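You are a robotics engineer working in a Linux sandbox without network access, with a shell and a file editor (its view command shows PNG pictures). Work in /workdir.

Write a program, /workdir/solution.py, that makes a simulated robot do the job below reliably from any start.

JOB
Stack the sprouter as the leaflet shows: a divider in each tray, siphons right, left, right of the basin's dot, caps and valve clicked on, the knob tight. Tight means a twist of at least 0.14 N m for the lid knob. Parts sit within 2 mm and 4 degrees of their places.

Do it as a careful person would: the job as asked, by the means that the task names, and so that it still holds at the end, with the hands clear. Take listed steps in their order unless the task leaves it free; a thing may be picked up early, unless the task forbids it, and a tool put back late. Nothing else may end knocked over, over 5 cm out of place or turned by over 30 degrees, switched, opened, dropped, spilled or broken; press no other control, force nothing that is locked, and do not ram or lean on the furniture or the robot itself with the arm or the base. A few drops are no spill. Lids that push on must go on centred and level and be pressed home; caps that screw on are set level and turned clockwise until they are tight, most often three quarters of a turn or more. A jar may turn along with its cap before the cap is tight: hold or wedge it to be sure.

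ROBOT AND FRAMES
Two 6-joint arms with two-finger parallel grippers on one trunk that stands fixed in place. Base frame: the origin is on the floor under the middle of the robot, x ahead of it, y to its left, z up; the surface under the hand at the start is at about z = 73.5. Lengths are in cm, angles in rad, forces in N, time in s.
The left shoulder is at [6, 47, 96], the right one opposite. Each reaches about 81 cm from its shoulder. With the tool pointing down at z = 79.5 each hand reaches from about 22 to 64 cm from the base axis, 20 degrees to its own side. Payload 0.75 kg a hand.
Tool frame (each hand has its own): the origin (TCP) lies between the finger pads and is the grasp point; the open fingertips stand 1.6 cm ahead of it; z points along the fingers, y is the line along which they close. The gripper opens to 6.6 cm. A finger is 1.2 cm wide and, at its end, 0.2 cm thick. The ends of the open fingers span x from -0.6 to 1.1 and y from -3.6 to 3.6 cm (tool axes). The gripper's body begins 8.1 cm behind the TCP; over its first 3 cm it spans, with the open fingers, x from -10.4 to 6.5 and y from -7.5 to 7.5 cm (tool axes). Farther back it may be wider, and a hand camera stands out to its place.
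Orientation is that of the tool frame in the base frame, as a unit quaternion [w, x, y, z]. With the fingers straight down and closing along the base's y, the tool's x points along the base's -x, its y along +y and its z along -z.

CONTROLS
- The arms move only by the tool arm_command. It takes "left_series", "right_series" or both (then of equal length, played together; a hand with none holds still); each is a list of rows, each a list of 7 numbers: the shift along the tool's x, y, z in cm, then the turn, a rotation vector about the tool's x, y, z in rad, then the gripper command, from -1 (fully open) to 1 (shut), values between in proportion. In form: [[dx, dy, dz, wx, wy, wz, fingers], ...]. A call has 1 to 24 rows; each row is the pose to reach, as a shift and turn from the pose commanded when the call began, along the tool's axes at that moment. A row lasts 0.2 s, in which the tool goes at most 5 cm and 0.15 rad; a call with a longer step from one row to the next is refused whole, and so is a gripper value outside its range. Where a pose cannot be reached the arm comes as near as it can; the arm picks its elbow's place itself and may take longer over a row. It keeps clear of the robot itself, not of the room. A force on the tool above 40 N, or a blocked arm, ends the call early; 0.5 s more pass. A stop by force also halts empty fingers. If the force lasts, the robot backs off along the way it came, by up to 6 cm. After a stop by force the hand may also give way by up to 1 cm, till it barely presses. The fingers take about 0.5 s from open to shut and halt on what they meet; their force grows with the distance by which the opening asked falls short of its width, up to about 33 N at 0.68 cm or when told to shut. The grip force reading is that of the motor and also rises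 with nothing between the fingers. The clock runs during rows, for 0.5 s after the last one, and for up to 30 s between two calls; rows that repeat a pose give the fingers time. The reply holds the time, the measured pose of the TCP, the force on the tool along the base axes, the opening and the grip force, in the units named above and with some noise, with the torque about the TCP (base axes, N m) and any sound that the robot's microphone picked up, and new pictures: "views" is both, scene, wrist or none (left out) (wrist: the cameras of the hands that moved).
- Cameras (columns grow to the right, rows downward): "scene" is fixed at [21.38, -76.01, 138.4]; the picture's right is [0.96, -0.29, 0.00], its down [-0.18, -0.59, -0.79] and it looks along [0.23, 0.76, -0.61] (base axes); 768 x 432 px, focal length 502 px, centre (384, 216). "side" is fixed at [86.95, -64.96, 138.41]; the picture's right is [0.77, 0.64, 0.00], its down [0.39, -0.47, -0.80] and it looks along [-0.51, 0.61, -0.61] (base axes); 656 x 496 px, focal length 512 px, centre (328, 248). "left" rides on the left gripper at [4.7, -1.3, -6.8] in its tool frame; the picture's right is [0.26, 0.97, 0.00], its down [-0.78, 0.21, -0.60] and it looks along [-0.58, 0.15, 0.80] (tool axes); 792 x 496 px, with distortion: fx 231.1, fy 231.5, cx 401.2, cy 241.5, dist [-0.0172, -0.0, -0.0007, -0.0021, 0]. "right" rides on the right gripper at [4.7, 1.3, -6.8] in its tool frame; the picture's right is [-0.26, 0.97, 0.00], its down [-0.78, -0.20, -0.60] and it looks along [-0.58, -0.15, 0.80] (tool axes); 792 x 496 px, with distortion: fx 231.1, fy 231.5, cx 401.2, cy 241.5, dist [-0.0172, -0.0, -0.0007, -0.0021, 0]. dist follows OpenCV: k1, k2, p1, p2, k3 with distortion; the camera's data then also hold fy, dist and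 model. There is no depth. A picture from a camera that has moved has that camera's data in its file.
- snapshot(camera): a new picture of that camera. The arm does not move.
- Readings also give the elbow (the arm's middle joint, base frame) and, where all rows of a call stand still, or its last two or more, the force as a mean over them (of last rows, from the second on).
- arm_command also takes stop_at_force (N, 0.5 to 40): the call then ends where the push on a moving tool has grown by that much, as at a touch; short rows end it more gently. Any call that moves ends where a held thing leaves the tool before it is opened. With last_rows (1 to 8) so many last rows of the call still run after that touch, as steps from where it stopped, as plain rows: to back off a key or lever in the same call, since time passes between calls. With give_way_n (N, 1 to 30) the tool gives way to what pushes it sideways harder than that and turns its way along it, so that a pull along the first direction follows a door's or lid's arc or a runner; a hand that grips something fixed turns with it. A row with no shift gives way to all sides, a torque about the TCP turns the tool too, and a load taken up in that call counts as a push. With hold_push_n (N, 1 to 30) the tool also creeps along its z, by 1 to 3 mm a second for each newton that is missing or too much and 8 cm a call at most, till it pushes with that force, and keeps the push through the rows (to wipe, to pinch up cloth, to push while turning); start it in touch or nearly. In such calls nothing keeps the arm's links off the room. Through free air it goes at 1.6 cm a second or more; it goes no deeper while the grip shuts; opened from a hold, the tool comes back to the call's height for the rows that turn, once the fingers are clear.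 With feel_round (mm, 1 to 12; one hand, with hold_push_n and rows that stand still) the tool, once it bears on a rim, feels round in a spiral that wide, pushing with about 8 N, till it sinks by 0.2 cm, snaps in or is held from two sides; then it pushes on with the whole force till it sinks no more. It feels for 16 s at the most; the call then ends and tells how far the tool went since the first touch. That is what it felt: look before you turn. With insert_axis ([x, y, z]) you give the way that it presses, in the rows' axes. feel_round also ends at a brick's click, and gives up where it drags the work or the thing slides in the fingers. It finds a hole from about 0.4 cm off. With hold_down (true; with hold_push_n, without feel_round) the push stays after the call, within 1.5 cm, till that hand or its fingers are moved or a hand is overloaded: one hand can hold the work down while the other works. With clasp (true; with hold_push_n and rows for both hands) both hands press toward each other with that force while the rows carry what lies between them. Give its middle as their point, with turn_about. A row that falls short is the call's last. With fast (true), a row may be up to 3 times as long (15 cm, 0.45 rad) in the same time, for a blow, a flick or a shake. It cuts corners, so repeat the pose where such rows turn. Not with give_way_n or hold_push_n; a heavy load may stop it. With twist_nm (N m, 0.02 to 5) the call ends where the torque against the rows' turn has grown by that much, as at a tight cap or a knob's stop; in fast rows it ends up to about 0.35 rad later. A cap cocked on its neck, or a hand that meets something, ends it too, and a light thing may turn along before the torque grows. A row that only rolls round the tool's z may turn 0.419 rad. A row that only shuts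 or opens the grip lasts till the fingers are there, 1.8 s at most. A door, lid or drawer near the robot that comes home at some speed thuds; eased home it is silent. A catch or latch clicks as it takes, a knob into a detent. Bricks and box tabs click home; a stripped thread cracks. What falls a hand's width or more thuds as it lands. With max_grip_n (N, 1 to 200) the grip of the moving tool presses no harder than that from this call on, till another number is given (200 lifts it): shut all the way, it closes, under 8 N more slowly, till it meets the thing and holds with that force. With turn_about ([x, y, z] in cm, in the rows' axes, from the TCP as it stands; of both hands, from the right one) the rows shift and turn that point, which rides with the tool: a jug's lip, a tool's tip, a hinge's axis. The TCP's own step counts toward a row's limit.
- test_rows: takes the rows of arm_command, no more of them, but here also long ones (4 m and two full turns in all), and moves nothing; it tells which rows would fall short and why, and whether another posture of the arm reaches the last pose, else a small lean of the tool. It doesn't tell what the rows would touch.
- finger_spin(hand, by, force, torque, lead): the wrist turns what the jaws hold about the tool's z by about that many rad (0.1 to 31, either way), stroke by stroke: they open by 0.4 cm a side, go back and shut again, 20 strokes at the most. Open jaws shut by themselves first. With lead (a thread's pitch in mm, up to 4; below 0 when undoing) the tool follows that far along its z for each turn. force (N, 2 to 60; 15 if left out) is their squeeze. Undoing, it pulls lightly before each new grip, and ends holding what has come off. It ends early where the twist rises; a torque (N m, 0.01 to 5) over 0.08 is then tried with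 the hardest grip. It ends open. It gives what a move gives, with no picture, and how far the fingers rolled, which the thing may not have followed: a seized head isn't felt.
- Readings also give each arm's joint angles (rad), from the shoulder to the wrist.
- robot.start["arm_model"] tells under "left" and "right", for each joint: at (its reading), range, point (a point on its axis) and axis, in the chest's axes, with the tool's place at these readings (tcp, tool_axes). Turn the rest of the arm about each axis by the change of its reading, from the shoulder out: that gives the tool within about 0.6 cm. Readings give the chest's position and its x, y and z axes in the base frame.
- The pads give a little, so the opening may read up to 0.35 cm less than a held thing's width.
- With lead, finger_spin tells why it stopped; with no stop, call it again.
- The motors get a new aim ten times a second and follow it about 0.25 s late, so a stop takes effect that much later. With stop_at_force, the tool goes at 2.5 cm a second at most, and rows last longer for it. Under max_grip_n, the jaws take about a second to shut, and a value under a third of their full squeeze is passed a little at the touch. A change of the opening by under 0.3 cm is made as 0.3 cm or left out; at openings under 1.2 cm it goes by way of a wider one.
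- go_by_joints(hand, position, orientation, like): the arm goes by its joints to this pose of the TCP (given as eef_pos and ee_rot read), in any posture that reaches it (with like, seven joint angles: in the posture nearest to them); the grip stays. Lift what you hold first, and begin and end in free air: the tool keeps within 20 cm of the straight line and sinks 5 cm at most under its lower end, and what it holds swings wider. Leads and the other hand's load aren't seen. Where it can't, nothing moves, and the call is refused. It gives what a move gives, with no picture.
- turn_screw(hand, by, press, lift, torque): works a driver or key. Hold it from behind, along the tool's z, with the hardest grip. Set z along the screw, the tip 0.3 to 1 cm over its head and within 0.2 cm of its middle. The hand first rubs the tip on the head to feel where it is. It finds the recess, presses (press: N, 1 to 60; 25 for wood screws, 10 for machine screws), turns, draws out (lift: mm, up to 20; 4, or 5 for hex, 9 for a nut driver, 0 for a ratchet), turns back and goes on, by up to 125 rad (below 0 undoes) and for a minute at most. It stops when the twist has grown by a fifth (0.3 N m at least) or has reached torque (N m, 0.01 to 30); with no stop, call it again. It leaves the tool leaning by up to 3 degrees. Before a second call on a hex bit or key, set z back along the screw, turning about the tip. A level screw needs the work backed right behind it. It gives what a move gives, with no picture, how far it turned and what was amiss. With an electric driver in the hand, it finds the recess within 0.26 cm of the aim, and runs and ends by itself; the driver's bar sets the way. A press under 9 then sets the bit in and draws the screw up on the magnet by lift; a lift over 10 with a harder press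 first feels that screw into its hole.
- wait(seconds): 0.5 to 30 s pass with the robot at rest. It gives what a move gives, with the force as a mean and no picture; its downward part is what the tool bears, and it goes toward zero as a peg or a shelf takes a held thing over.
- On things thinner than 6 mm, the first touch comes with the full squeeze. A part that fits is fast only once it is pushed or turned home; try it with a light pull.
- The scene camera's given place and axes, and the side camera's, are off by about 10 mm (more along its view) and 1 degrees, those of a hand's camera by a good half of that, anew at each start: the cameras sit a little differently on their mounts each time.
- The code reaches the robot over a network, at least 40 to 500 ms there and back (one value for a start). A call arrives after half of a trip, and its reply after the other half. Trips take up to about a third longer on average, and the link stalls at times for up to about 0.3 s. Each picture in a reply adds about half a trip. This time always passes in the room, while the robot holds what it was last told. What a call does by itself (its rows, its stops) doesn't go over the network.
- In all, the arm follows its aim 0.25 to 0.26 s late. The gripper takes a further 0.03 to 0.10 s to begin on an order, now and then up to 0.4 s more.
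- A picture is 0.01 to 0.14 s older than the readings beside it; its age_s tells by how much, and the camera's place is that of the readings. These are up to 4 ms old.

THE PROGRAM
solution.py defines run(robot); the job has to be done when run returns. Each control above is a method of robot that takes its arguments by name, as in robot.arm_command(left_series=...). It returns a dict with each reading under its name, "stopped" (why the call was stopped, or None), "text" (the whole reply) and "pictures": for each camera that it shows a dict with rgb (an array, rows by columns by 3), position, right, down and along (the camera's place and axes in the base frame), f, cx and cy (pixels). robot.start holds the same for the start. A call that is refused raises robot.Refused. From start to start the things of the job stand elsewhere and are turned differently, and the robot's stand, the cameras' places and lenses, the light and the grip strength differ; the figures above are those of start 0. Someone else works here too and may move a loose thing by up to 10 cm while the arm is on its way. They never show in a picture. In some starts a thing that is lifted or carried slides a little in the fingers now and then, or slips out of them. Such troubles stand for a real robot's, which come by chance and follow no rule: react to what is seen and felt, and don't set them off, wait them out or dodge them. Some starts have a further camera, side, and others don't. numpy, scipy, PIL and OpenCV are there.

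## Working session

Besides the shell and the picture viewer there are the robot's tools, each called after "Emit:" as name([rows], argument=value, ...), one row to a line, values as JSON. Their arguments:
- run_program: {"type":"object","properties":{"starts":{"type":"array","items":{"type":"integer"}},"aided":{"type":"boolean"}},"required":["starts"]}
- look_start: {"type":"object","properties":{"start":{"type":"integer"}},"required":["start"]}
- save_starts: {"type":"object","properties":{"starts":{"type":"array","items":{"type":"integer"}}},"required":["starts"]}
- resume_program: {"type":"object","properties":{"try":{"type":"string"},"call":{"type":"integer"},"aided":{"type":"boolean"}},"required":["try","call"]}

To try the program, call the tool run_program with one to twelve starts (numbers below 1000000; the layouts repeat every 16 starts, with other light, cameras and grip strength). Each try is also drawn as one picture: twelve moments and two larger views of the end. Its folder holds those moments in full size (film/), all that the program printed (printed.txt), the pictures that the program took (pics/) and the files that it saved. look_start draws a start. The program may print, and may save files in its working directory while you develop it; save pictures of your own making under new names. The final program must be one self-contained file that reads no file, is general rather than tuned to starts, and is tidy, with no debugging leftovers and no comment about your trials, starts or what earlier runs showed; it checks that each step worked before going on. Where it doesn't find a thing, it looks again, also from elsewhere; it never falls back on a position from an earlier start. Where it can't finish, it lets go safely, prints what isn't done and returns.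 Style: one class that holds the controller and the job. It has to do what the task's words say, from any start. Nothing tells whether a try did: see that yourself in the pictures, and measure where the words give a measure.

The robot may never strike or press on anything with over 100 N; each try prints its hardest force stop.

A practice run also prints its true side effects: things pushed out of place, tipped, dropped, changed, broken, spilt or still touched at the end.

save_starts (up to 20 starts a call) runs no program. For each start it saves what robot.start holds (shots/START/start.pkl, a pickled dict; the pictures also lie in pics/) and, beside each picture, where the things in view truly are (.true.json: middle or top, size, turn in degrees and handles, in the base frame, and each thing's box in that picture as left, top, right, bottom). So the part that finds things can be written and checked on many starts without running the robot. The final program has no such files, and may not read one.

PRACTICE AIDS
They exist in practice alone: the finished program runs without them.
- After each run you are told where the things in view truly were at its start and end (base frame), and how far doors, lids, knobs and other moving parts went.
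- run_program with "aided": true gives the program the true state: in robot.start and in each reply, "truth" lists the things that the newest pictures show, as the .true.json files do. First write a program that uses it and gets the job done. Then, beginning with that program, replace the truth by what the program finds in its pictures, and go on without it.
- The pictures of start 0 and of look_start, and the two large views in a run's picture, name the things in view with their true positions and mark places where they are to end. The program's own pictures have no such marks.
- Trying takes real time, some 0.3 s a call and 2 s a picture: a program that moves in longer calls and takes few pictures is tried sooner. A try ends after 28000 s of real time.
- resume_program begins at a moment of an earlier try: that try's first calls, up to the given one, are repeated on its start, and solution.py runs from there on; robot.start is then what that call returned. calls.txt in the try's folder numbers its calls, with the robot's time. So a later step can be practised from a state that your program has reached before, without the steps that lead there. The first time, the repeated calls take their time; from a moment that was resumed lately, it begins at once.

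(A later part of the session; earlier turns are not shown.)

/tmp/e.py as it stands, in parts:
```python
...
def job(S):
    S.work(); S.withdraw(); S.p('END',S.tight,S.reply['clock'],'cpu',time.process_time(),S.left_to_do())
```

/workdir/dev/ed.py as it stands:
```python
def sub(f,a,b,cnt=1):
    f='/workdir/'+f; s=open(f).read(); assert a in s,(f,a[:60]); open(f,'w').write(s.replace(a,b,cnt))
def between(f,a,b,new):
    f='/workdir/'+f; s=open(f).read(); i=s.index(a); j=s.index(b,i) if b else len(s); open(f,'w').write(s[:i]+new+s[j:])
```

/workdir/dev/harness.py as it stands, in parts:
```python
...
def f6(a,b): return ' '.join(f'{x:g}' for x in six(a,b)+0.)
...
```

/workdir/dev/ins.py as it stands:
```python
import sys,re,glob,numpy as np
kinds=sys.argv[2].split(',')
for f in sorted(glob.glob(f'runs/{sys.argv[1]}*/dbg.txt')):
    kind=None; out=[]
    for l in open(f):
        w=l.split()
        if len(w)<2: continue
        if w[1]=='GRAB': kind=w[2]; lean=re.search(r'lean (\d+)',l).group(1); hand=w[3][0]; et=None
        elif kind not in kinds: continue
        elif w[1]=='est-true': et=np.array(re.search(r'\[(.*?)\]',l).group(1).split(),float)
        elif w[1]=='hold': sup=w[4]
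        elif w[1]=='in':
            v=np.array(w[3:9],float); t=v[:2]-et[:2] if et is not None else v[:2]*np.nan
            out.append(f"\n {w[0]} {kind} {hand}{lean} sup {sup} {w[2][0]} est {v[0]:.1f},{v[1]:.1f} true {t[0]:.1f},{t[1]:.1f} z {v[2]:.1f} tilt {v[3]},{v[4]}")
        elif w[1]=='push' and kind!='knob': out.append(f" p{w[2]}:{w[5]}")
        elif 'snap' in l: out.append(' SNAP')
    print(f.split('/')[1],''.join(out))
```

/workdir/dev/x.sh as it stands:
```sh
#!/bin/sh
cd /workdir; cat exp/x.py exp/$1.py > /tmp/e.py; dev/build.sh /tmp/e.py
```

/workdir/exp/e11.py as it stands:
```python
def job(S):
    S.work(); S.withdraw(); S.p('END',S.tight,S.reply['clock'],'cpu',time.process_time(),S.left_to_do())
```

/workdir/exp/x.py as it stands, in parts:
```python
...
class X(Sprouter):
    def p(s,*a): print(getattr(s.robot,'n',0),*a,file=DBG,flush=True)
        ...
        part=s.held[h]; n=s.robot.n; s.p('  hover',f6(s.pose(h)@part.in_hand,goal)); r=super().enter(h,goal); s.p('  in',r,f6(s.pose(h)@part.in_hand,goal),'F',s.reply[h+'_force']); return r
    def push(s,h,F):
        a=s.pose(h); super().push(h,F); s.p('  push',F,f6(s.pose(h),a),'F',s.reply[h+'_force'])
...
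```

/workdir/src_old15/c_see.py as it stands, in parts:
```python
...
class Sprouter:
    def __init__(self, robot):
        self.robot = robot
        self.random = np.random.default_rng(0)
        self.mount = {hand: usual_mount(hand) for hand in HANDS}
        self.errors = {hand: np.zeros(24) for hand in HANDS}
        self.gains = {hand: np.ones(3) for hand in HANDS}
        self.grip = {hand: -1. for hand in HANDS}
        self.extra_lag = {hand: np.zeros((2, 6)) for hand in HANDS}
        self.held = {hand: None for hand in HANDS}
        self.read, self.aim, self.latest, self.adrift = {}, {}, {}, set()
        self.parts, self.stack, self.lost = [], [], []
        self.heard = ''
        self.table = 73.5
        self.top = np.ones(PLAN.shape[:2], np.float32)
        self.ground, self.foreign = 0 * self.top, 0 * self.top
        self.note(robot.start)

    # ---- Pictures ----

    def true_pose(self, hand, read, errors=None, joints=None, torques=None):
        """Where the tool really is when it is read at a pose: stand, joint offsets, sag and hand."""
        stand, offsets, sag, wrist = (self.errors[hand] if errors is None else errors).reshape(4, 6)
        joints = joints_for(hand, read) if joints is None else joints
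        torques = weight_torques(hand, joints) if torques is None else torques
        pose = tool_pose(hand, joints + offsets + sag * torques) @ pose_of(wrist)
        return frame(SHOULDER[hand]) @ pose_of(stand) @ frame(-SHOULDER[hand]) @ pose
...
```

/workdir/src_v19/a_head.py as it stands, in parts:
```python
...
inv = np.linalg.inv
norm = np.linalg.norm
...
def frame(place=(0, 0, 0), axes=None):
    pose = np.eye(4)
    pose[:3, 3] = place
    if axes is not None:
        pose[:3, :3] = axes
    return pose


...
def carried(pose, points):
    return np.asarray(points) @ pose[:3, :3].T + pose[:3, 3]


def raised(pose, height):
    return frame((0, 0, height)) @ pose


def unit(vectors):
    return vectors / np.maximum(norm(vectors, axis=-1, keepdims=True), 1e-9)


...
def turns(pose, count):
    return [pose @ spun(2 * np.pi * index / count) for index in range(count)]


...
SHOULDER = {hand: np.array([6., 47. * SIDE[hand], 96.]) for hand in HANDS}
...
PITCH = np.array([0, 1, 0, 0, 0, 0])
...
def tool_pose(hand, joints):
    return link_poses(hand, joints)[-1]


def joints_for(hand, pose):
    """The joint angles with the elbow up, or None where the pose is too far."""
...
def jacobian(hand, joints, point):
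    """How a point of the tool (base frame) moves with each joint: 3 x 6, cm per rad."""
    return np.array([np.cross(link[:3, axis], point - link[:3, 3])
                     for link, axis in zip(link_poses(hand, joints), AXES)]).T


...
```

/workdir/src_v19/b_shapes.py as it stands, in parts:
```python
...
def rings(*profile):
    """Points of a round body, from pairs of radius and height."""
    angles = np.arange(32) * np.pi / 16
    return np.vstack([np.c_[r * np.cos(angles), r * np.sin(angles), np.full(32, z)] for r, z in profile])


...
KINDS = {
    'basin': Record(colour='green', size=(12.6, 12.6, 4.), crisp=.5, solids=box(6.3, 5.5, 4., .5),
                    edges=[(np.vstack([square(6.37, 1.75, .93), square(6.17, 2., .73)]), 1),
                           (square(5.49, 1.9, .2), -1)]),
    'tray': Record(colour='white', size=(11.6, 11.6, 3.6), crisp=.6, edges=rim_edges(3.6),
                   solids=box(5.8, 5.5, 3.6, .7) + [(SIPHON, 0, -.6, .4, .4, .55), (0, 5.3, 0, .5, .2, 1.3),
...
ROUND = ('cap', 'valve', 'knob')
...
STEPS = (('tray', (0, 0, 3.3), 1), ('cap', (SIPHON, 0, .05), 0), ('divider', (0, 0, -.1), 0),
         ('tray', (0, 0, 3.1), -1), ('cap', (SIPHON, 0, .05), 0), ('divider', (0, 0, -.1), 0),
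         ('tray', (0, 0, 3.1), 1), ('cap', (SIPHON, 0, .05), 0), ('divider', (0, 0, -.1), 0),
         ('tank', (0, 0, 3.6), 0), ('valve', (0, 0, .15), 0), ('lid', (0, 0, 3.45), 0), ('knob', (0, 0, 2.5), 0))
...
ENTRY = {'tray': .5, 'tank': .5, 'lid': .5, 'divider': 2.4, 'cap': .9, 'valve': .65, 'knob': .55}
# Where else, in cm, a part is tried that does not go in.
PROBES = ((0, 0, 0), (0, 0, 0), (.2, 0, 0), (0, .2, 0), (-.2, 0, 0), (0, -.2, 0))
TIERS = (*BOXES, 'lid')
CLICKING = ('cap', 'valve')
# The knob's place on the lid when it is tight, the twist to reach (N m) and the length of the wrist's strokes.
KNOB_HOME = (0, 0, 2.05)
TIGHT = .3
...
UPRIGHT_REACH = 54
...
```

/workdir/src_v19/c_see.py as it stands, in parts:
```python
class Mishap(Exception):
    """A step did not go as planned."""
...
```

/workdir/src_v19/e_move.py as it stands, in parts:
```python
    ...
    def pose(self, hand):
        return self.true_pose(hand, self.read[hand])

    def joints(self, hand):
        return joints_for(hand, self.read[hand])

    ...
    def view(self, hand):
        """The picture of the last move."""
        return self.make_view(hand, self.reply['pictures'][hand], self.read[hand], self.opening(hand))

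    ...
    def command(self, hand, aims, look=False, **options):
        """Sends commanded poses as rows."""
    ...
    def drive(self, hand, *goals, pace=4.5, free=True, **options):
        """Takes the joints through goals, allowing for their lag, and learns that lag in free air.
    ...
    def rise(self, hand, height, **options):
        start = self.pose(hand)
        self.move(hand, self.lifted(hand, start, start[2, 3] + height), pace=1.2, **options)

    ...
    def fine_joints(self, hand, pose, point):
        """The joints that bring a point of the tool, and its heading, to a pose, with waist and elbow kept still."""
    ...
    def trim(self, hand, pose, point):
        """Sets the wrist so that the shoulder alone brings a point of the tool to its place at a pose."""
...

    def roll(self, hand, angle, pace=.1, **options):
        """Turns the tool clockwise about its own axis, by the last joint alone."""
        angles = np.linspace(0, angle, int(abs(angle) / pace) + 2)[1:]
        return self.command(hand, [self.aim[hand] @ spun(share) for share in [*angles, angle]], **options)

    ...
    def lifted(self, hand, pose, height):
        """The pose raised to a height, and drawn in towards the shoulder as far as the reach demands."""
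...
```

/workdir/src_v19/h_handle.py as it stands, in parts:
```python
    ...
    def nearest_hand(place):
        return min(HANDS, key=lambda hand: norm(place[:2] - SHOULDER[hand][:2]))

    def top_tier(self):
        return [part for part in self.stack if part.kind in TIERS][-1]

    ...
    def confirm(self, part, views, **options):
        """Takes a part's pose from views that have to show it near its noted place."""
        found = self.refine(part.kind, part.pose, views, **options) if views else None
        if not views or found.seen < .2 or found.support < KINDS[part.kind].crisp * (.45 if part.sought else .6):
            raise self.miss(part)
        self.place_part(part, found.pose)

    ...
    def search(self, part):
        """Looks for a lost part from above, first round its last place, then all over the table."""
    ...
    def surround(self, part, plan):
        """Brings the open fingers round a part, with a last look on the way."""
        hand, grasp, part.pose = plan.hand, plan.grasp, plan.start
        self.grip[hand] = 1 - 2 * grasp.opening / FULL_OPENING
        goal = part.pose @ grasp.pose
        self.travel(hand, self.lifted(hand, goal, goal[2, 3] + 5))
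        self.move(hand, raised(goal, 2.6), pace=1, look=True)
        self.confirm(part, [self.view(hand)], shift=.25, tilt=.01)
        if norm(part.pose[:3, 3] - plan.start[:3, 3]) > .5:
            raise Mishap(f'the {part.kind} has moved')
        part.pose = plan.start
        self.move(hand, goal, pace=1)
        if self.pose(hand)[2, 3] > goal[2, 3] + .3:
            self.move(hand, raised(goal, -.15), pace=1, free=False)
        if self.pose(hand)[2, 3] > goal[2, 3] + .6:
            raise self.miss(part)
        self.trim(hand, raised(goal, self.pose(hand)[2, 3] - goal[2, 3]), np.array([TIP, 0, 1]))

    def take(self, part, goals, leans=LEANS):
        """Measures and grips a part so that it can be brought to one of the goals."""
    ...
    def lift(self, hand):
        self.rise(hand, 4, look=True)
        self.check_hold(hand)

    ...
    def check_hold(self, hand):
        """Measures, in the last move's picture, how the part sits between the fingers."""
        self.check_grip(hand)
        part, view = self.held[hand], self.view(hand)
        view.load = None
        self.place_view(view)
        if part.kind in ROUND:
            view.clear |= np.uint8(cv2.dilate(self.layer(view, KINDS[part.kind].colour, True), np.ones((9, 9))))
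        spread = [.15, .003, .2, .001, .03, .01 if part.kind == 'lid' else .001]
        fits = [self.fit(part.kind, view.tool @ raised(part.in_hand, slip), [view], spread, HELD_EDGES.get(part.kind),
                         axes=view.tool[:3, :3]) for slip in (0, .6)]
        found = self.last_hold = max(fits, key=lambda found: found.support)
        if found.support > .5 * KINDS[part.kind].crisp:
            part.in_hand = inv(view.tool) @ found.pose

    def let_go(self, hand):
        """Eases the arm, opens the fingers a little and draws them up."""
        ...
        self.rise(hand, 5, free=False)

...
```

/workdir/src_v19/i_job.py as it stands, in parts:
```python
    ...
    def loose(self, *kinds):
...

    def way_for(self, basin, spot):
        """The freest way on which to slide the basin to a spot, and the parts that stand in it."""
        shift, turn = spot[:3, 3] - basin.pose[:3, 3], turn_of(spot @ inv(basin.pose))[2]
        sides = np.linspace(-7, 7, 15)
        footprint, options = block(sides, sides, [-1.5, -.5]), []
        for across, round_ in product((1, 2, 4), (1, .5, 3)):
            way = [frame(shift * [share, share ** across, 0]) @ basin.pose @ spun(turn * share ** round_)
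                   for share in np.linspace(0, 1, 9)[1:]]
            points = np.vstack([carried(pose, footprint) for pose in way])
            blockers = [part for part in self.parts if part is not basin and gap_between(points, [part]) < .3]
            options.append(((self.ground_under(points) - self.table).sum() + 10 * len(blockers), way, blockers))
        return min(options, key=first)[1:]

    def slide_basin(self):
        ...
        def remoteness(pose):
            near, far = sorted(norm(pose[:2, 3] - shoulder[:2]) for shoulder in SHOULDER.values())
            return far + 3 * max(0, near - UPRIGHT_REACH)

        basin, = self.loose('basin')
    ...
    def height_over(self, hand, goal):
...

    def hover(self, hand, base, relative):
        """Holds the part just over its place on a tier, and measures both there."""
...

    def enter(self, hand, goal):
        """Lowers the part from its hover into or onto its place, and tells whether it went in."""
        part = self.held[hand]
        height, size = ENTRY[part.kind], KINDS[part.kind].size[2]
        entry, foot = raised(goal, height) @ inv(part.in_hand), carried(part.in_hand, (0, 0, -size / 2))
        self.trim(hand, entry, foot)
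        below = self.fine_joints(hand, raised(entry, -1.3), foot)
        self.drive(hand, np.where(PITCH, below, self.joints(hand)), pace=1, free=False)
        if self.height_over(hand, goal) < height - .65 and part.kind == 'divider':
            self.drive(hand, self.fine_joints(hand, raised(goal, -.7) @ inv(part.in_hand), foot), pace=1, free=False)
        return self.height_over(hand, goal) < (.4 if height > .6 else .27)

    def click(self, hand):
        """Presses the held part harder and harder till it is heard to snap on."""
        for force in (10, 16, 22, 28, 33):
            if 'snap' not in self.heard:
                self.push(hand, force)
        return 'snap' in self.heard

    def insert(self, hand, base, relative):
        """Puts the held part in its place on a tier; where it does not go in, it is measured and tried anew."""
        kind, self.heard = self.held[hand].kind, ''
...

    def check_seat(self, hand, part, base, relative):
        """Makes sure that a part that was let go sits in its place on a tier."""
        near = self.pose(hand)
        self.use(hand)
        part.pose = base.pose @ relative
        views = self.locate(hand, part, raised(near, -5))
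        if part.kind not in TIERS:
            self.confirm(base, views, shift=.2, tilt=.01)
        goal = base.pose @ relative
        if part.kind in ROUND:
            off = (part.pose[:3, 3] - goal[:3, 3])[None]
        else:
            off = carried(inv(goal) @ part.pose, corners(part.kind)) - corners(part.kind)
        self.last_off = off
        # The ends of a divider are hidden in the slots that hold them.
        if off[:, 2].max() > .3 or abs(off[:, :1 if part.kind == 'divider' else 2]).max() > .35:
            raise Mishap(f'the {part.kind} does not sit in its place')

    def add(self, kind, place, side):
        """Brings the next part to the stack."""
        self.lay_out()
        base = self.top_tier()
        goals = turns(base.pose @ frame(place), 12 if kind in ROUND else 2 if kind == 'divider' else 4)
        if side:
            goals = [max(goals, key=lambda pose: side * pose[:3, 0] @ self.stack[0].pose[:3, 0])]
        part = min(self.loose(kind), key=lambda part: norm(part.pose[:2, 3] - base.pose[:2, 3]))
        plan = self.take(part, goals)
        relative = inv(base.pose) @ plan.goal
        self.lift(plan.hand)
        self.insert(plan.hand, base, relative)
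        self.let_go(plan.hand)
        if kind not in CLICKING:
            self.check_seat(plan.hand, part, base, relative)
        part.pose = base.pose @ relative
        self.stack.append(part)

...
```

```bash
cd /workdir; cat > dev/sup.py <<'EOF'
import sys,re,glob,numpy as np,collections
D=collections.defaultdict(list)
for f in sorted(glob.glob(f'runs/{sys.argv[1]}*/dbg.txt')):
    st=f.split('/')[1].split('start')[1]
    for l in open(f):
        w=l.split()
        if len(w)<2: continue
        if w[1]=='GRAB': kind=w[2]
        if w[1]=='fit': D[w[2]].append((float(w[3]),st,w[0]))
        if w[1]=='hold': D['hold '+kind].append((float(w[4]),st,w[0]))
        if w[1]=='SEAT':
            v=re.findall(r'-?\d+\.?\d*',l.split('SEAT')[1]); D['seat '+w[2]].append((-max(float(v[0]),float(v[1])*(w[2]!='divider')),st,w[0])); D['seatz '+w[2]].append((-float(v[2]),st,w[0]))
for k in sorted(D):
    v=sorted(D[k]); print(k,len(v),'med',np.median([x[0] for x in v]).round(2),'low',' '.join(f'{a:g}@{b}:{c}' for a,b,c in v[:4]))
EOF
python3 dev/sup.py 020
```

```text
basin/1 9 med 0.58 low 0.49@5:50 0.5@7:44 0.55@2:44 0.56@3:44
basin/2 26 med 0.53 low 0.42@2:55 0.45@3:42 0.47@7:42 0.48@2:102
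cap/1 36 med 0.7 low 0.4@5:111 0.43@5:70 0.44@6:329 0.45@6:64
cap/2 60 med 0.58 low 0.12@6:319 0.17@6:347 0.3@6:359 0.33@6:373
cap/3 2 med 0.36 low 0.33@6:322 0.4@6:351
divider/1 36 med 0.65 low 0.48@1:345 0.5@1:351 0.55@2:275 0.58@1:141
divider/2 58 med 0.62 low 0.43@2:296 0.46@4:223 0.5@2:156 0.5@5:216
hold cap 108 med 0.45 low 0.25@7:166 0.27@5:75 0.28@1:115 0.29@1:334
hold divider 68 med 0.81 low 0.66@2:285 0.69@2:213 0.7@2:283 0.7@5:205
hold knob 21 med 0.39 low 0.29@1:454 0.33@1:449 0.33@4:386 0.35@1:452
hold lid 21 med 0.85 low 0.68@2:352 0.75@7:389 0.82@1:430 0.82@2:350
hold tank 21 med 0.69 low 0.54@5:379 0.61@8:392 0.62@5:376 0.64@4:314
hold tray 69 med 0.74 low 0.5@2:169 0.51@2:102 0.56@3:137 0.59@1:309
hold valve 45 med 0.46 low 0.33@2:330 0.36@7:367 0.36@8:421 0.38@1:410
knob/1 56 med 0.49 low 0.39@2:402 0.42@2:389 0.42@2:418 0.42@3:512
knob/2 21 med 0.45 low 0.39@2:364 0.41@1:563 0.41@8:455 0.41@8:585
lid/1 7 med 0.84 low 0.82@1:421 0.83@3:398 0.83@4:353 0.84@8:434
lid/2 49 med 0.76 low 0.59@2:387 0.61@3:432 0.63@1:454 0.64@8:585
seat divider 22 med -0.5 low -1.3@8:230 -1.2@8:375 -1.1@8:300 -0.9@1:197
seat knob 14 med -0.3 low -2.2@4:501 -1.6@3:543 -1.1@7:523 -0.9@8:585
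seat lid 7 med -0.8 low -1.3@2:361 -1.1@7:400 -1.1@8:453 -0.8@3:415
seat tank 7 med -0.7 low -1.5@1:395 -0.9@4:326 -0.9@5:388 -0.7@7:358
seat tray 23 med -1.0 low -1.6@3:149 -1.6@3:224 -1.4@7:287 -1.3@5:171
seatz divider 22 med 0.75 low -0.1@4:223 0@2:223 -0@3:272 0.1@5:216
seatz knob 14 med 0.8 low -0.1@8:585 0.2@5:561 0.4@7:523 0.4@8:474
seatz lid 7 med 0.4 low -0.2@7:400 0.1@4:374 0.4@3:415 0.4@5:435
seatz tank 7 med 0.3 low 0@1:395 0.1@5:388 0.3@7:358 0.3@8:404
seatz tray 23 med 0.3 low -1.3@3:224 -1@1:317 -0.9@2:111 -0.7@2:177
tank/1 7 med 0.7 low 0.66@2:302 0.7@3:349 0.7@5:369 0.7@8:382
tank/2 35 med 0.68 low 0.48@2:319 0.5@5:388 0.51@7:389 0.52@3:367
tray/1 25 med 0.75 low 0.1@5:143 0.12@1:78 0.7@2:95 0.71@2:162
tray/2 197 med 0.7 low 0.1@6:301 0.43@5:141 0.47@2:126 0.48@3:149
tray/3 3 med 0.28 low 0.26@5:148 0.28@6:314 0.65@1:84
valve/1 19 med 0.6 low 0.41@2:61 0.46@3:110 0.46@6:106 0.48@7:95
valve/2 31 med 0.56 low 0.34@2:57 0.38@1:60 0.41@2:59 0.41@2:74
```

```bash
cd /workdir; cat > dev/et.py <<'EOF'
import sys,re,glob,numpy as np,collections
D=collections.defaultdict(list)
for f in sorted(glob.glob(f'runs/{sys.argv[1]}*/dbg.txt')):
    for l in open(f):
        w=l.split()
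        if len(w)<2: continue
        if w[1]=='GRAB': kind=w[2]; lean=re.search(r'lean (\d+)',l).group(1); hand=w[3]
        elif w[1]=='est-true':
            et=np.array(re.search(r'\[(.*?)\]',l).group(1).split(),float); b=np.array(re.findall(r'\[(.*?)\]',l)[1].split(','),float)
            r=b[:2]-[6,47 if hand=='left' else -47]; r/=np.linalg.norm(r)
            D[kind,hand,lean].append((et[:2]@r,np.cross(r,et[:2]),et[2]))
for k in sorted(D):
    v=np.array(D[k]); print(*k,len(v),'radial/tang/z mean',v.mean(0).round(2),'sd',v.std(0).round(2))
EOF
python3 dev/et.py 020 2>/dev/null; cat dev/sv.py; python3 dev/sv.py 020_start6 254,257,259,269,275,293 200
```

```text
cap right 0 19 radial/tang/z mean [ 0.18  0.2  -0.79] sd [0.58 0.47 0.55]
cap right 12 5 radial/tang/z mean [ 0.4  -0.29 -0.38] sd [0.43 0.28 0.48]
cap right 24 5 radial/tang/z mean [-1.05 -0.25  0.6 ] sd [0.39 0.39 0.57]
divider right 12 23 radial/tang/z mean [ 0.07 -0.17 -1.27] sd [0.5  0.76 0.72]
knob right 0 2 radial/tang/z mean [ 0.62 -0.11 -0.05] sd [0.1  0.15 0.15]
knob right 12 3 radial/tang/z mean [-0.45 -0.15  0.4 ] sd [0.22 0.18 0.14]
knob right 24 2 radial/tang/z mean [ 0.09 -0.7  -0.2 ] sd [0.43 0.49 0.4 ]
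lid right 0 3 radial/tang/z mean [ 0.26  0.27 -0.17] sd [0.76 0.17 0.17]
lid right 11 1 radial/tang/z mean [0.02 0.14 0.  ] sd [0. 0. 0.]
lid right 12 1 radial/tang/z mean [ 0.18  1.57 -0.9 ] sd [0. 0. 0.]
lid right 24 1 radial/tang/z mean [-0.8   0.33 -0.2 ] sd [0. 0. 0.]
lid right 9 1 radial/tang/z mean [-1.87  0.97  0.6 ] sd [0. 0. 0.]
tank left 0 4 radial/tang/z mean [ 0.01 -0.2  -0.1 ] sd [0.23 0.75 0.33]
tank left 7 3 radial/tang/z mean [-0.33  0.11 -0.57] sd [0.51 0.37 0.38]
tray left 0 16 radial/tang/z mean [-0.45  0.04 -0.48] sd [0.48 0.53 0.58]
tray left 12 3 radial/tang/z mean [-0.55  0.26 -0.23] sd [0.81 0.3  0.09]
tray left 6 1 radial/tang/z mean [-0.27 -0.42  0.  ] sd [0. 0. 0.]
tray left 7 2 radial/tang/z mean [-0.44 -0.44 -0.85] sd [0.13 0.08 0.35]
tray left 9 1 radial/tang/z mean [-0.02  0.72 -1.2 ] sd [0. 0. 0.]
valve right 0 5 radial/tang/z mean [ 0.23  0.13 -1.64] sd [0.29 0.42 0.31]
valve right 12 2 radial/tang/z mean [-0.03  0.03 -1.5 ] sd [0.39 0.06 0.4 ]
exec(open('/workdir/dev/off.py').read())
exec(open("/workdir/dev/harness.py").read())
def views_of(d,want=None):
    S=blank(); log,S.mount,S.errors,S.gains=load(d+"/log.pkl"); out=[]
    f=open(d+"/views.pkl",'rb'); L=[]
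    while f.peek(1):
        o=Un(f).load(); L+=o if isinstance(o,list) else [o]
    for v in L:
        if want and v.n not in want: continue
        v.rgb=cv2.imdecode(v.rgb,1); S.place_view(v); out.append(v)
    return S,out,log
if __name__=='__main__':
    S,V,log=views_of(sys.argv[1],[int(x) for x in sys.argv[2].split(',')] if len(sys.argv)>2 and sys.argv[2] else None); sel=[int(x) for x in sys.argv[2].split(',')] if len(sys.argv)>2 and sys.argv[2] else [v.n for v in V]; ims=[]; px=int(sys.argv[3]) if len(sys.argv)>3 else 135
    for v in V:
        if v.n in sel:
            it=getattr(v,'items',[])
            if it:
                u=pixels(v.lens,carried(inv(v.camera)@it[0][1],corners(it[0][0]))); u=np.clip(u,0,[792,496]); c=(u.min(0)+u.max(0))/2; r=min(max((u.max(0)-u.min(0)).max()*.6,40),246); c=np.clip(c,r,[792-r,496-r])
                im=overlay(v,it,np.r_[c-r,c+r],px/r,True,.8).copy()
            else: im=overlay(v,[],(200,0,600,400),px/200,False,.8).copy()
            cv2.putText(im,str(v.n),(3,14),0,.5,(0,0,255),2); ims.append(im)
    cv2.imwrite('/workdir/v/a.png',tile(ims,max(1,min(len(ims),700//px))))Traceback (most recent call last):
  File "/workdir/dev/sv.py", line 13, in <module>
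    S,V,log=views_of(sys.argv[1],[int(x) for x in sys.argv[2].split(',')] if len(sys.argv)>2 and sys.argv[2] else None); sel=[int(x) for x in sys.argv[2].split(',')] if len(sys.argv)>2 and sys.argv[2] else [v.n for v in V]; ims=[]; px=int(sys.argv[3]) if len(sys.argv)>3 else 135
            ~~~~~~~~^^^^^^^^^^^^^^^^^^^^^^^^^^^^^^^^^^^^^^^^^^^^^^^^^^^^^^^^^^^^^^^^^^^^^^^^^^^^^^^^^^^^^^^^^^^^^^^^^^^
  File "/workdir/dev/sv.py", line 4, in views_of
    S=blank(); log,S.mount,S.errors,S.gains=load(d+"/log.pkl"); out=[]
                                            ~~~~^^^^^^^^^^^^^^
  File "<string>", line 20, in load
FileNotFoundError: [Errno 2] No such file or directory: '020_start6/log.pkl'
```

```bash
cd /workdir; export OMP_NUM_THREADS=1 OPENBLAS_NUM_THREADS=1; python3 dev/sv.py runs/020_start6 254,257,259,269,275,293 200
```

```text
(no output)
```

View /workdir/v/a.png

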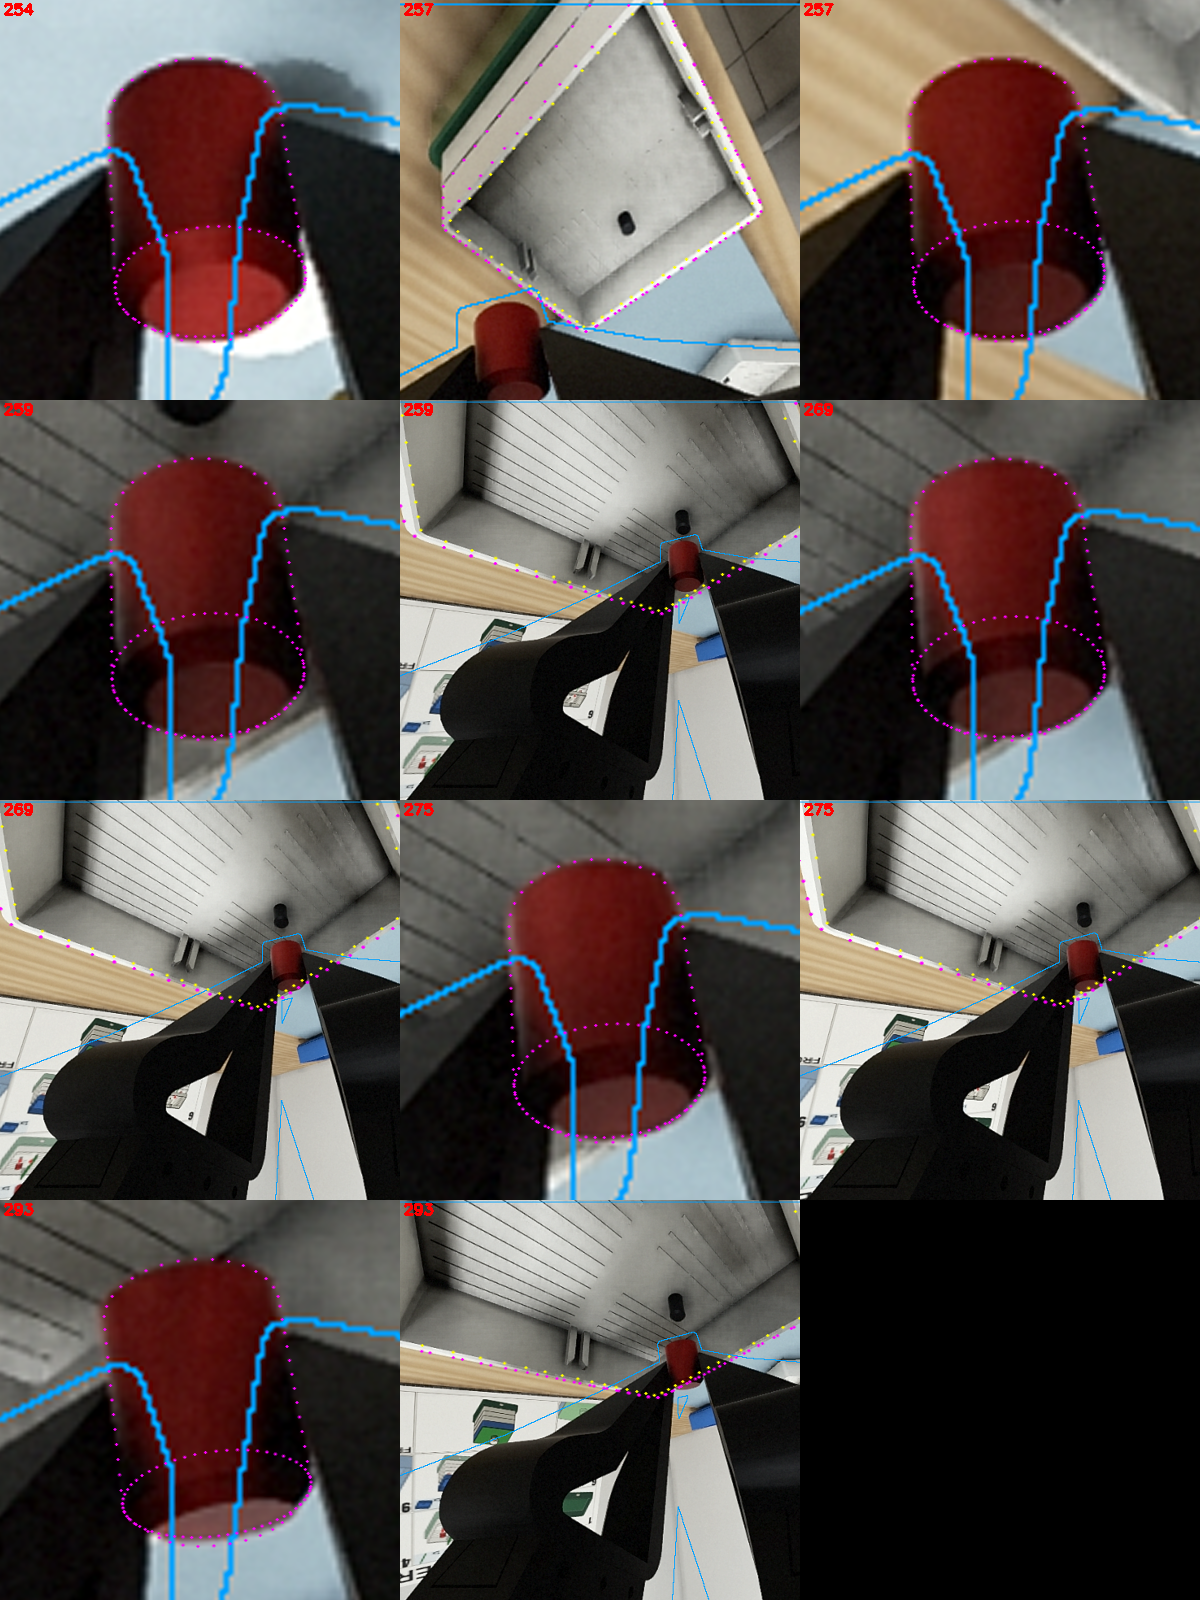

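```bash
cd /workdir; cat > /tmp/p.py <<'EOF'
exec(open('dev/ed.py').read())
between('src/i_job.py',"    def enter(self, hand, goal):","    def click(self",'''    def enter(self, hand, goal):
        """Lowers the part from its hover into or onto its place, and tells whether it went in."""
        def lower(depth):
            below = self.fine_joints(hand, raised(entry, -depth), foot)
            self.drive(hand, np.where(PITCH, below, self.joints(hand)), pace=1, free=False)

        part = self.held[hand]
        height, size = ENTRY[part.kind], KINDS[part.kind].size[2]
        entry, foot = raised(goal, height) @ inv(part.in_hand), carried(part.in_hand, (0, 0, -size / 2))
        self.trim(hand, entry, foot)
        if part.kind in ROUND:
            lower(.6)
            for radius in (.15, .25, .35, .45):
                if self.height_over(hand, goal) > height - .35:
                    self.rub(hand, foot, radius)
        lower(1.3)
        if self.height_over(hand, goal) < height - .65 and part.kind == 'divider':
            self.drive(hand, self.fine_joints(hand, raised(goal, -.7) @ inv(part.in_hand), foot), pace=1, free=False)
        return self.height_over(hand, goal) < min(height - .25, .5)

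''')
sub('src/e_move.py',"    def roll(self,",'''    def rub(self, hand, point, radius):
        """Takes a point of the tool once round a level circle, by the wrist alone."""
        aim = joints_for(hand, self.aim[hand])
        levers = jacobian(hand, aim, carried(self.aim[hand], point))[:2, 3:5]
        turns_ = np.linalg.solve(levers, rings((radius, 0))[::2, :2].T).T
        self.command(hand, [tool_pose(hand, aim + [0, 0, 0, *turn, 0]) for turn in [*turns_, turns_[0], (0, 0)]])

    def roll(self,''')
sub('src/h_handle.py',"""        self.confirm(part, [self.view(hand)], shift=.25, tilt=.01)
        if norm(part.pose[:3, 3] - plan.start[:3, 3]) > .5:
""","""        view = self.view(hand)
        self.confirm(part, [view], shift=.25, tilt=.01)
        if norm(np.cross(part.pose[:3, 3] - plan.start[:3, 3], unit(view.camera[:3, 3] - part.pose[:3, 3]))) > .45:
""")
sub('src/h_handle.py',"for slip in (0, .6)]","for slip in (0, .6, 1.2)]")
sub('src/i_job.py','''            near, far = sorted(norm(pose[:2, 3] - shoulder[:2]) for shoulder in SHOULDER.values())
            return far + 3 * max(0, near - UPRIGHT_REACH)
''','''            large, small = (norm(pose[:2, 3] - SHOULDER[hand][:2]) for hand in self.hands_for('tray', 'cap'))
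            return max(large - 4, small) + 3 * max(0, min(large, small) - UPRIGHT_REACH)
''')
sub('src/i_job.py',"    def way_for(self",'''    def hands_for(self, *kinds):
        return [self.nearest_hand(np.median([part.pose[:3, 3] for part in self.loose(kind)], axis=0)) for kind in kinds]

    def way_for(self''')
sub('exp/x.py',"    def push(s,h,F):","""    def rub(s,h,pt,r):
        a=s.pose(h); super().rub(h,pt,r); s.p('  rub',r,f6(s.pose(h),a),'F',s.reply[h+'_force'])
    def push(s,h,F):""")
open('exp/e12.py','w').write('''def job(S):
    base=S.top_tier(); kind,place,_=STEPS[len(S.stack)-1]
    part=min(S.loose(kind),key=lambda p:norm(p.pose[:2,3]-base.pose[:2,3]))
    for k,off in enumerate([(0,0),(.15,0),(0,.15),(-.15,0),(0,-.15),(.25,0),(0,.25),(-.25,0),(0,-.25),(.25,.25),(-.25,-.25)]):
        if not S.held['right']:
            plan=S.take(part,turns(base.pose@frame(place),12)); rel=inv(base.pose)@plan.goal; S.lift('right')
        S.p('OFFSET',off); S.hover('right',base,rel); S.enter('right',frame((*off,0))@base.pose@rel)
        S.rise('right',4,free=False)
''')
EOF
python3 /tmp/p.py && dev/x.sh e12; ls runs/020_start6/ck*
```

```text
1766 solution.py
runs/020_start6/ck_basin1_56_158.8_27.87_4.18.pkl
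runs/020_start6/ck_cap3_187_446.3_26.37_1.25.pkl
runs/020_start6/ck_divider4_221_513.9_26.34_4.92.pkl
runs/020_start6/ck_stock_40_114.8_27.89_-45.1.pkl
runs/020_start6/ck_tray2_163_396.0_39.44_-44.76.pkl
runs/020_start6/ck_tray5_243_565.8_44.33_-44.69.pkl
```

Emit:
resume_program(try="020_start6", call=243, aided=true)

```text
start 6: the program ran to its end; ended at 635 s after 26 calls; force stops 0; side effects: spr siphon1 is still touched; picture: runs/021_start6/film.png
truly, at the start (base frame, cm): sprouter basin middle [50.7, -0.7, 75.5], turned -105.0 degrees; seed tray middle [42.2, 22.6, 76.3], turned -91.0 degrees; tray divider middle [58.0, -38.2, 75.6], turned -90.0 degrees; seed tray middle [41.7, 39.9, 76.3], turned -55.0 degrees; tray divider middle [58.0, -41.7, 75.6], turned -90.0 degrees; seed tray middle [57.2, 22.4, 76.3], turned -91.0 degrees; tray divider middle [58.0, -45.2, 75.6], turned -90.0 degrees; water tank middle [61.9, 43.6, 76.7], turned 90.0 degrees; sprouter lid middle [59.7, -22.7, 76.1], turned -137.0 degrees; siphon cap middle [47.0, -24.7, 75.5], turned -90.0 degrees; siphon cap middle [44.0, -28.5, 75.3], turned 99.0 degrees; siphon cap middle [47.0, -34.7, 75.5], turned -90.0 degrees; drip valve middle [34.4, -31.5, 74.5], turned 173.0 degrees; lid knob middle [41.5, -33.9, 75.9], turned 83.0 degrees; sprouter parts board middle [51.5, -34.7, 74.4], turned -90.0 degrees; sprouter parts board middle [49.8, 29.8, 74.0], turned -91.0 degrees
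truly, at the end (base frame, cm): sprouter basin middle [39.1, 4.5, 75.5], turned -91.0 degrees; seed tray middle [39.0, 4.5, 78.8], turned -91.0 degrees; tray divider middle [39.0, 4.5, 78.7], turned 89.0 degrees; seed tray middle [41.7, 39.9, 76.3], turned -55.0 degrees; tray divider middle [58.0, -41.7, 75.6], turned -90.0 degrees; seed tray middle [28.9, 4.3, 95.3], turned 86.0 degrees; tray divider middle [58.0, -45.2, 75.6], turned -90.0 degrees; water tank middle [61.9, 43.6, 76.7], turned 90.0 degrees; sprouter lid middle [59.7, -22.7, 76.1], turned -137.0 degrees; siphon cap middle [39.0, 1.7, 78.6], turned 148.0 degrees; siphon cap middle [29.1, 7.2, 95.7], turned -149.0 degrees; siphon cap middle [47.0, -34.7, 75.5], turned -90.0 degrees; drip valve middle [42.2, -43.1, 75.9], turned -107.0 degrees; lid knob middle [41.5, -33.9, 75.9], turned 83.0 degrees; sprouter parts board middle [49.8, 29.8, 74.0], turned -91.0 degrees
nearest checkpoint ['/workdir/runs/020_start6/ck_tray5_243_565.8_44.33_-44.69.pkl'] 565.8
failed
```

```bash
cd /workdir; cut -c1-150 runs/021_start6/dbg.txt | tail -32
```

```text
255   miss -0.2 0 0.8 0.2 0.5 -0.2
257   hold w 1.47 0.60 seen 1.0: 0.3 0 -1.1 0 -0.5 0
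257 OFFSET (0, 0)
260   fit tray/2 0.75 seen 1.9: -1 1.6 0.1 0 -0.1 0
260   hold w 1.47 0.48 seen 0.6: 0.1 0 -0.7 0 -1.9 0
262   hold w 1.47 0.40 seen 0.7: 0.2 0 -0.4 0 -0.4 0
262   fit tray/2 0.62 seen 1.4: -0.2 0.2 -0.1 0.1 0 0.2
262   est-true [ 0.1 -1.   0.6] base [39.0, 4.6, 81.9] 89.0 0
262   hover 2.3 0 22.1 1.2 -1 -0.3
265   rub 0.15 -0.4 -1.4 -5 -0.3 0.1 0 F [-2.0, -2.4, 3.9]
266   in True 0.8 0 3.6 0.5 -0.4 0 F [-4.5, -7.0, 5.9]
267 OFFSET (0.15, 0)
269   fit tray/2 0.18 seen 2.0: 10.2 -1.2 0.7 3.1 1.4 -0.7
269 Traceback (most recent call last):
  File "solution.py", line 1755, in run
    try: job(S)
         ~~~^^^
  File "solution.py", line 1765, in job
    S.p('OFFSET',off); S.hover('right',base,rel); S.enter('right',frame((*off,0))@base.pose@rel)
                       ~~~~~~~^^^^^^^^^^^^^^^^^^
  File "solution.py", line 1724, in hover
    super().hover(h,base,rel); part=s.held[h]; P=s.pose(h)@part.in_hand; a,b=s.true_near(part.kind,P),s.true_near(base.kind,base.pose)
    ~~~~~~~~~~~~~^^^^^^^^^^^^
  File "solution.py", line 1474, in hover
    views = self.locate(hand, base, base.pose @ relative @ inv(part.in_hand))
  File "solution.py", line 1217, in locate
    self.confirm(part, views)
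    ~~~~~~~~~~~~^^^^^^^^^^^^^
  File "solution.py", line 1211, in confirm
    raise self.miss(part)
<run_path>.Mishap: the tray is not where it was
```

```bash
cd /workdir; cat > /tmp/p.py <<'EOF'
exec(open('dev/ed.py').read())
between('src/i_job.py',"    def enter(self, hand, goal):","    def check_seat(self",'''    def enter(self, hand, goal):
        """Lowers the part from its hover into or onto its place, and tells whether it went in."""
        part = self.held[hand]
        height, seated, size = ENTRY[part.kind], SEATED[part.kind], KINDS[part.kind].size[2]
        tool, foot = goal @ inv(part.in_hand), carried(part.in_hand, (0, 0, -size / 2))
        self.trim(hand, raised(tool, height), foot)
        for depth in (.6, .8, 1, 1.3) if part.kind in ROUND else (1.3,):
            below = self.fine_joints(hand, raised(tool, height - depth), foot)
            self.drive(hand, np.where(PITCH, below, self.joints(hand)), pace=1, free=False)
            if part.kind in ROUND and self.height_over(hand, goal) > seated:
                self.rub(hand, foot, depth / 3)
            if part.kind not in TIERS and self.height_over(hand, goal) < max(seated, height - .65):
                self.drive(hand, self.fine_joints(hand, raised(tool, -.6), foot), pace=1, free=False)
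                break
        return self.height_over(hand, goal) < seated

    def insert(self, hand, base, relative):
        """Puts the held part in its place on a tier; where it does not go in, it is measured and tried anew."""
        kind = self.held[hand].kind
        for probe in PROBES:
            self.hover(hand, base, relative)
            if self.enter(hand, frame(probe) @ base.pose @ relative) or 'snap' in self.heard:
                return
            self.rise(hand, ENTRY[kind] + 3, free=False)
        raise Mishap(f'the {kind} does not go in')

''')
between('src/i_job.py',"        self.lift(plan.hand)\n        self.insert(","        part.pose = base.pose @ relative\n        self.stack.append(part)",'''        self.heard = ''
        # A cap or valve that is part way on would take the tier along if it were lifted.
        if kind not in CLICKING or norm(part.pose[:3, 3] - plan.goal[:3, 3]) > .7:
            self.lift(plan.hand)
            self.insert(plan.hand, base, relative)
        for force in CLICK_FORCES:
            if kind in CLICKING and 'snap' not in self.heard:
                self.push(plan.hand, force)
        self.let_go(plan.hand)
        if kind not in CLICKING:
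            self.check_seat(plan.hand, part, base, relative)
        elif 'snap' not in self.heard:
            raise Mishap(f'the {kind} did not click')
''')
sub('src/b_shapes.py',"# Where else, in cm,","# How far over its place it may seem to be once it has gone in.\nSEATED = {'tray': .27, 'tank': .27, 'lid': .27, 'divider': .4, 'cap': .6, 'valve': .4, 'knob': .27}\n# Where else, in cm,")
sub('src/b_shapes.py',"CLICKING = ('cap', 'valve')\n","CLICKING = ('cap', 'valve')\nCLICK_FORCES = (10, 16, 22, 28, 33)\n")
open('exp/e13.py','w').write('''def enter(s,h,goal,plain=X.enter):
    part=s.held[h]
    if part.kind in ROUND and not getattr(part,'tested',0):
        part.tested=1; a=s.random.uniform(0,6.3); off=np.r_[np.cos(a),np.sin(a),0]*.2; s.p('OFFSET',off*10); goal=frame(off)@goal
    return plain(s,h,goal)
X.enter=enter
'''+open('exp/e11.py').read())
s=open('dev/ins.py').read()
s=s.replace("        elif w[1]=='hold':","        elif w[1]=='OFFSET': out.append('\\n  '+l.split('OFFSET')[1].strip())\n        elif w[1]=='rub': out.append(f' rub{float(w[2]):.2f}:{w[5]}')\n        elif w[1]=='hold':")
open('dev/ins.py','w').write(s)
EOF
python3 /tmp/p.py && dev/x.sh e13
```

```text
1764 solution.py
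```

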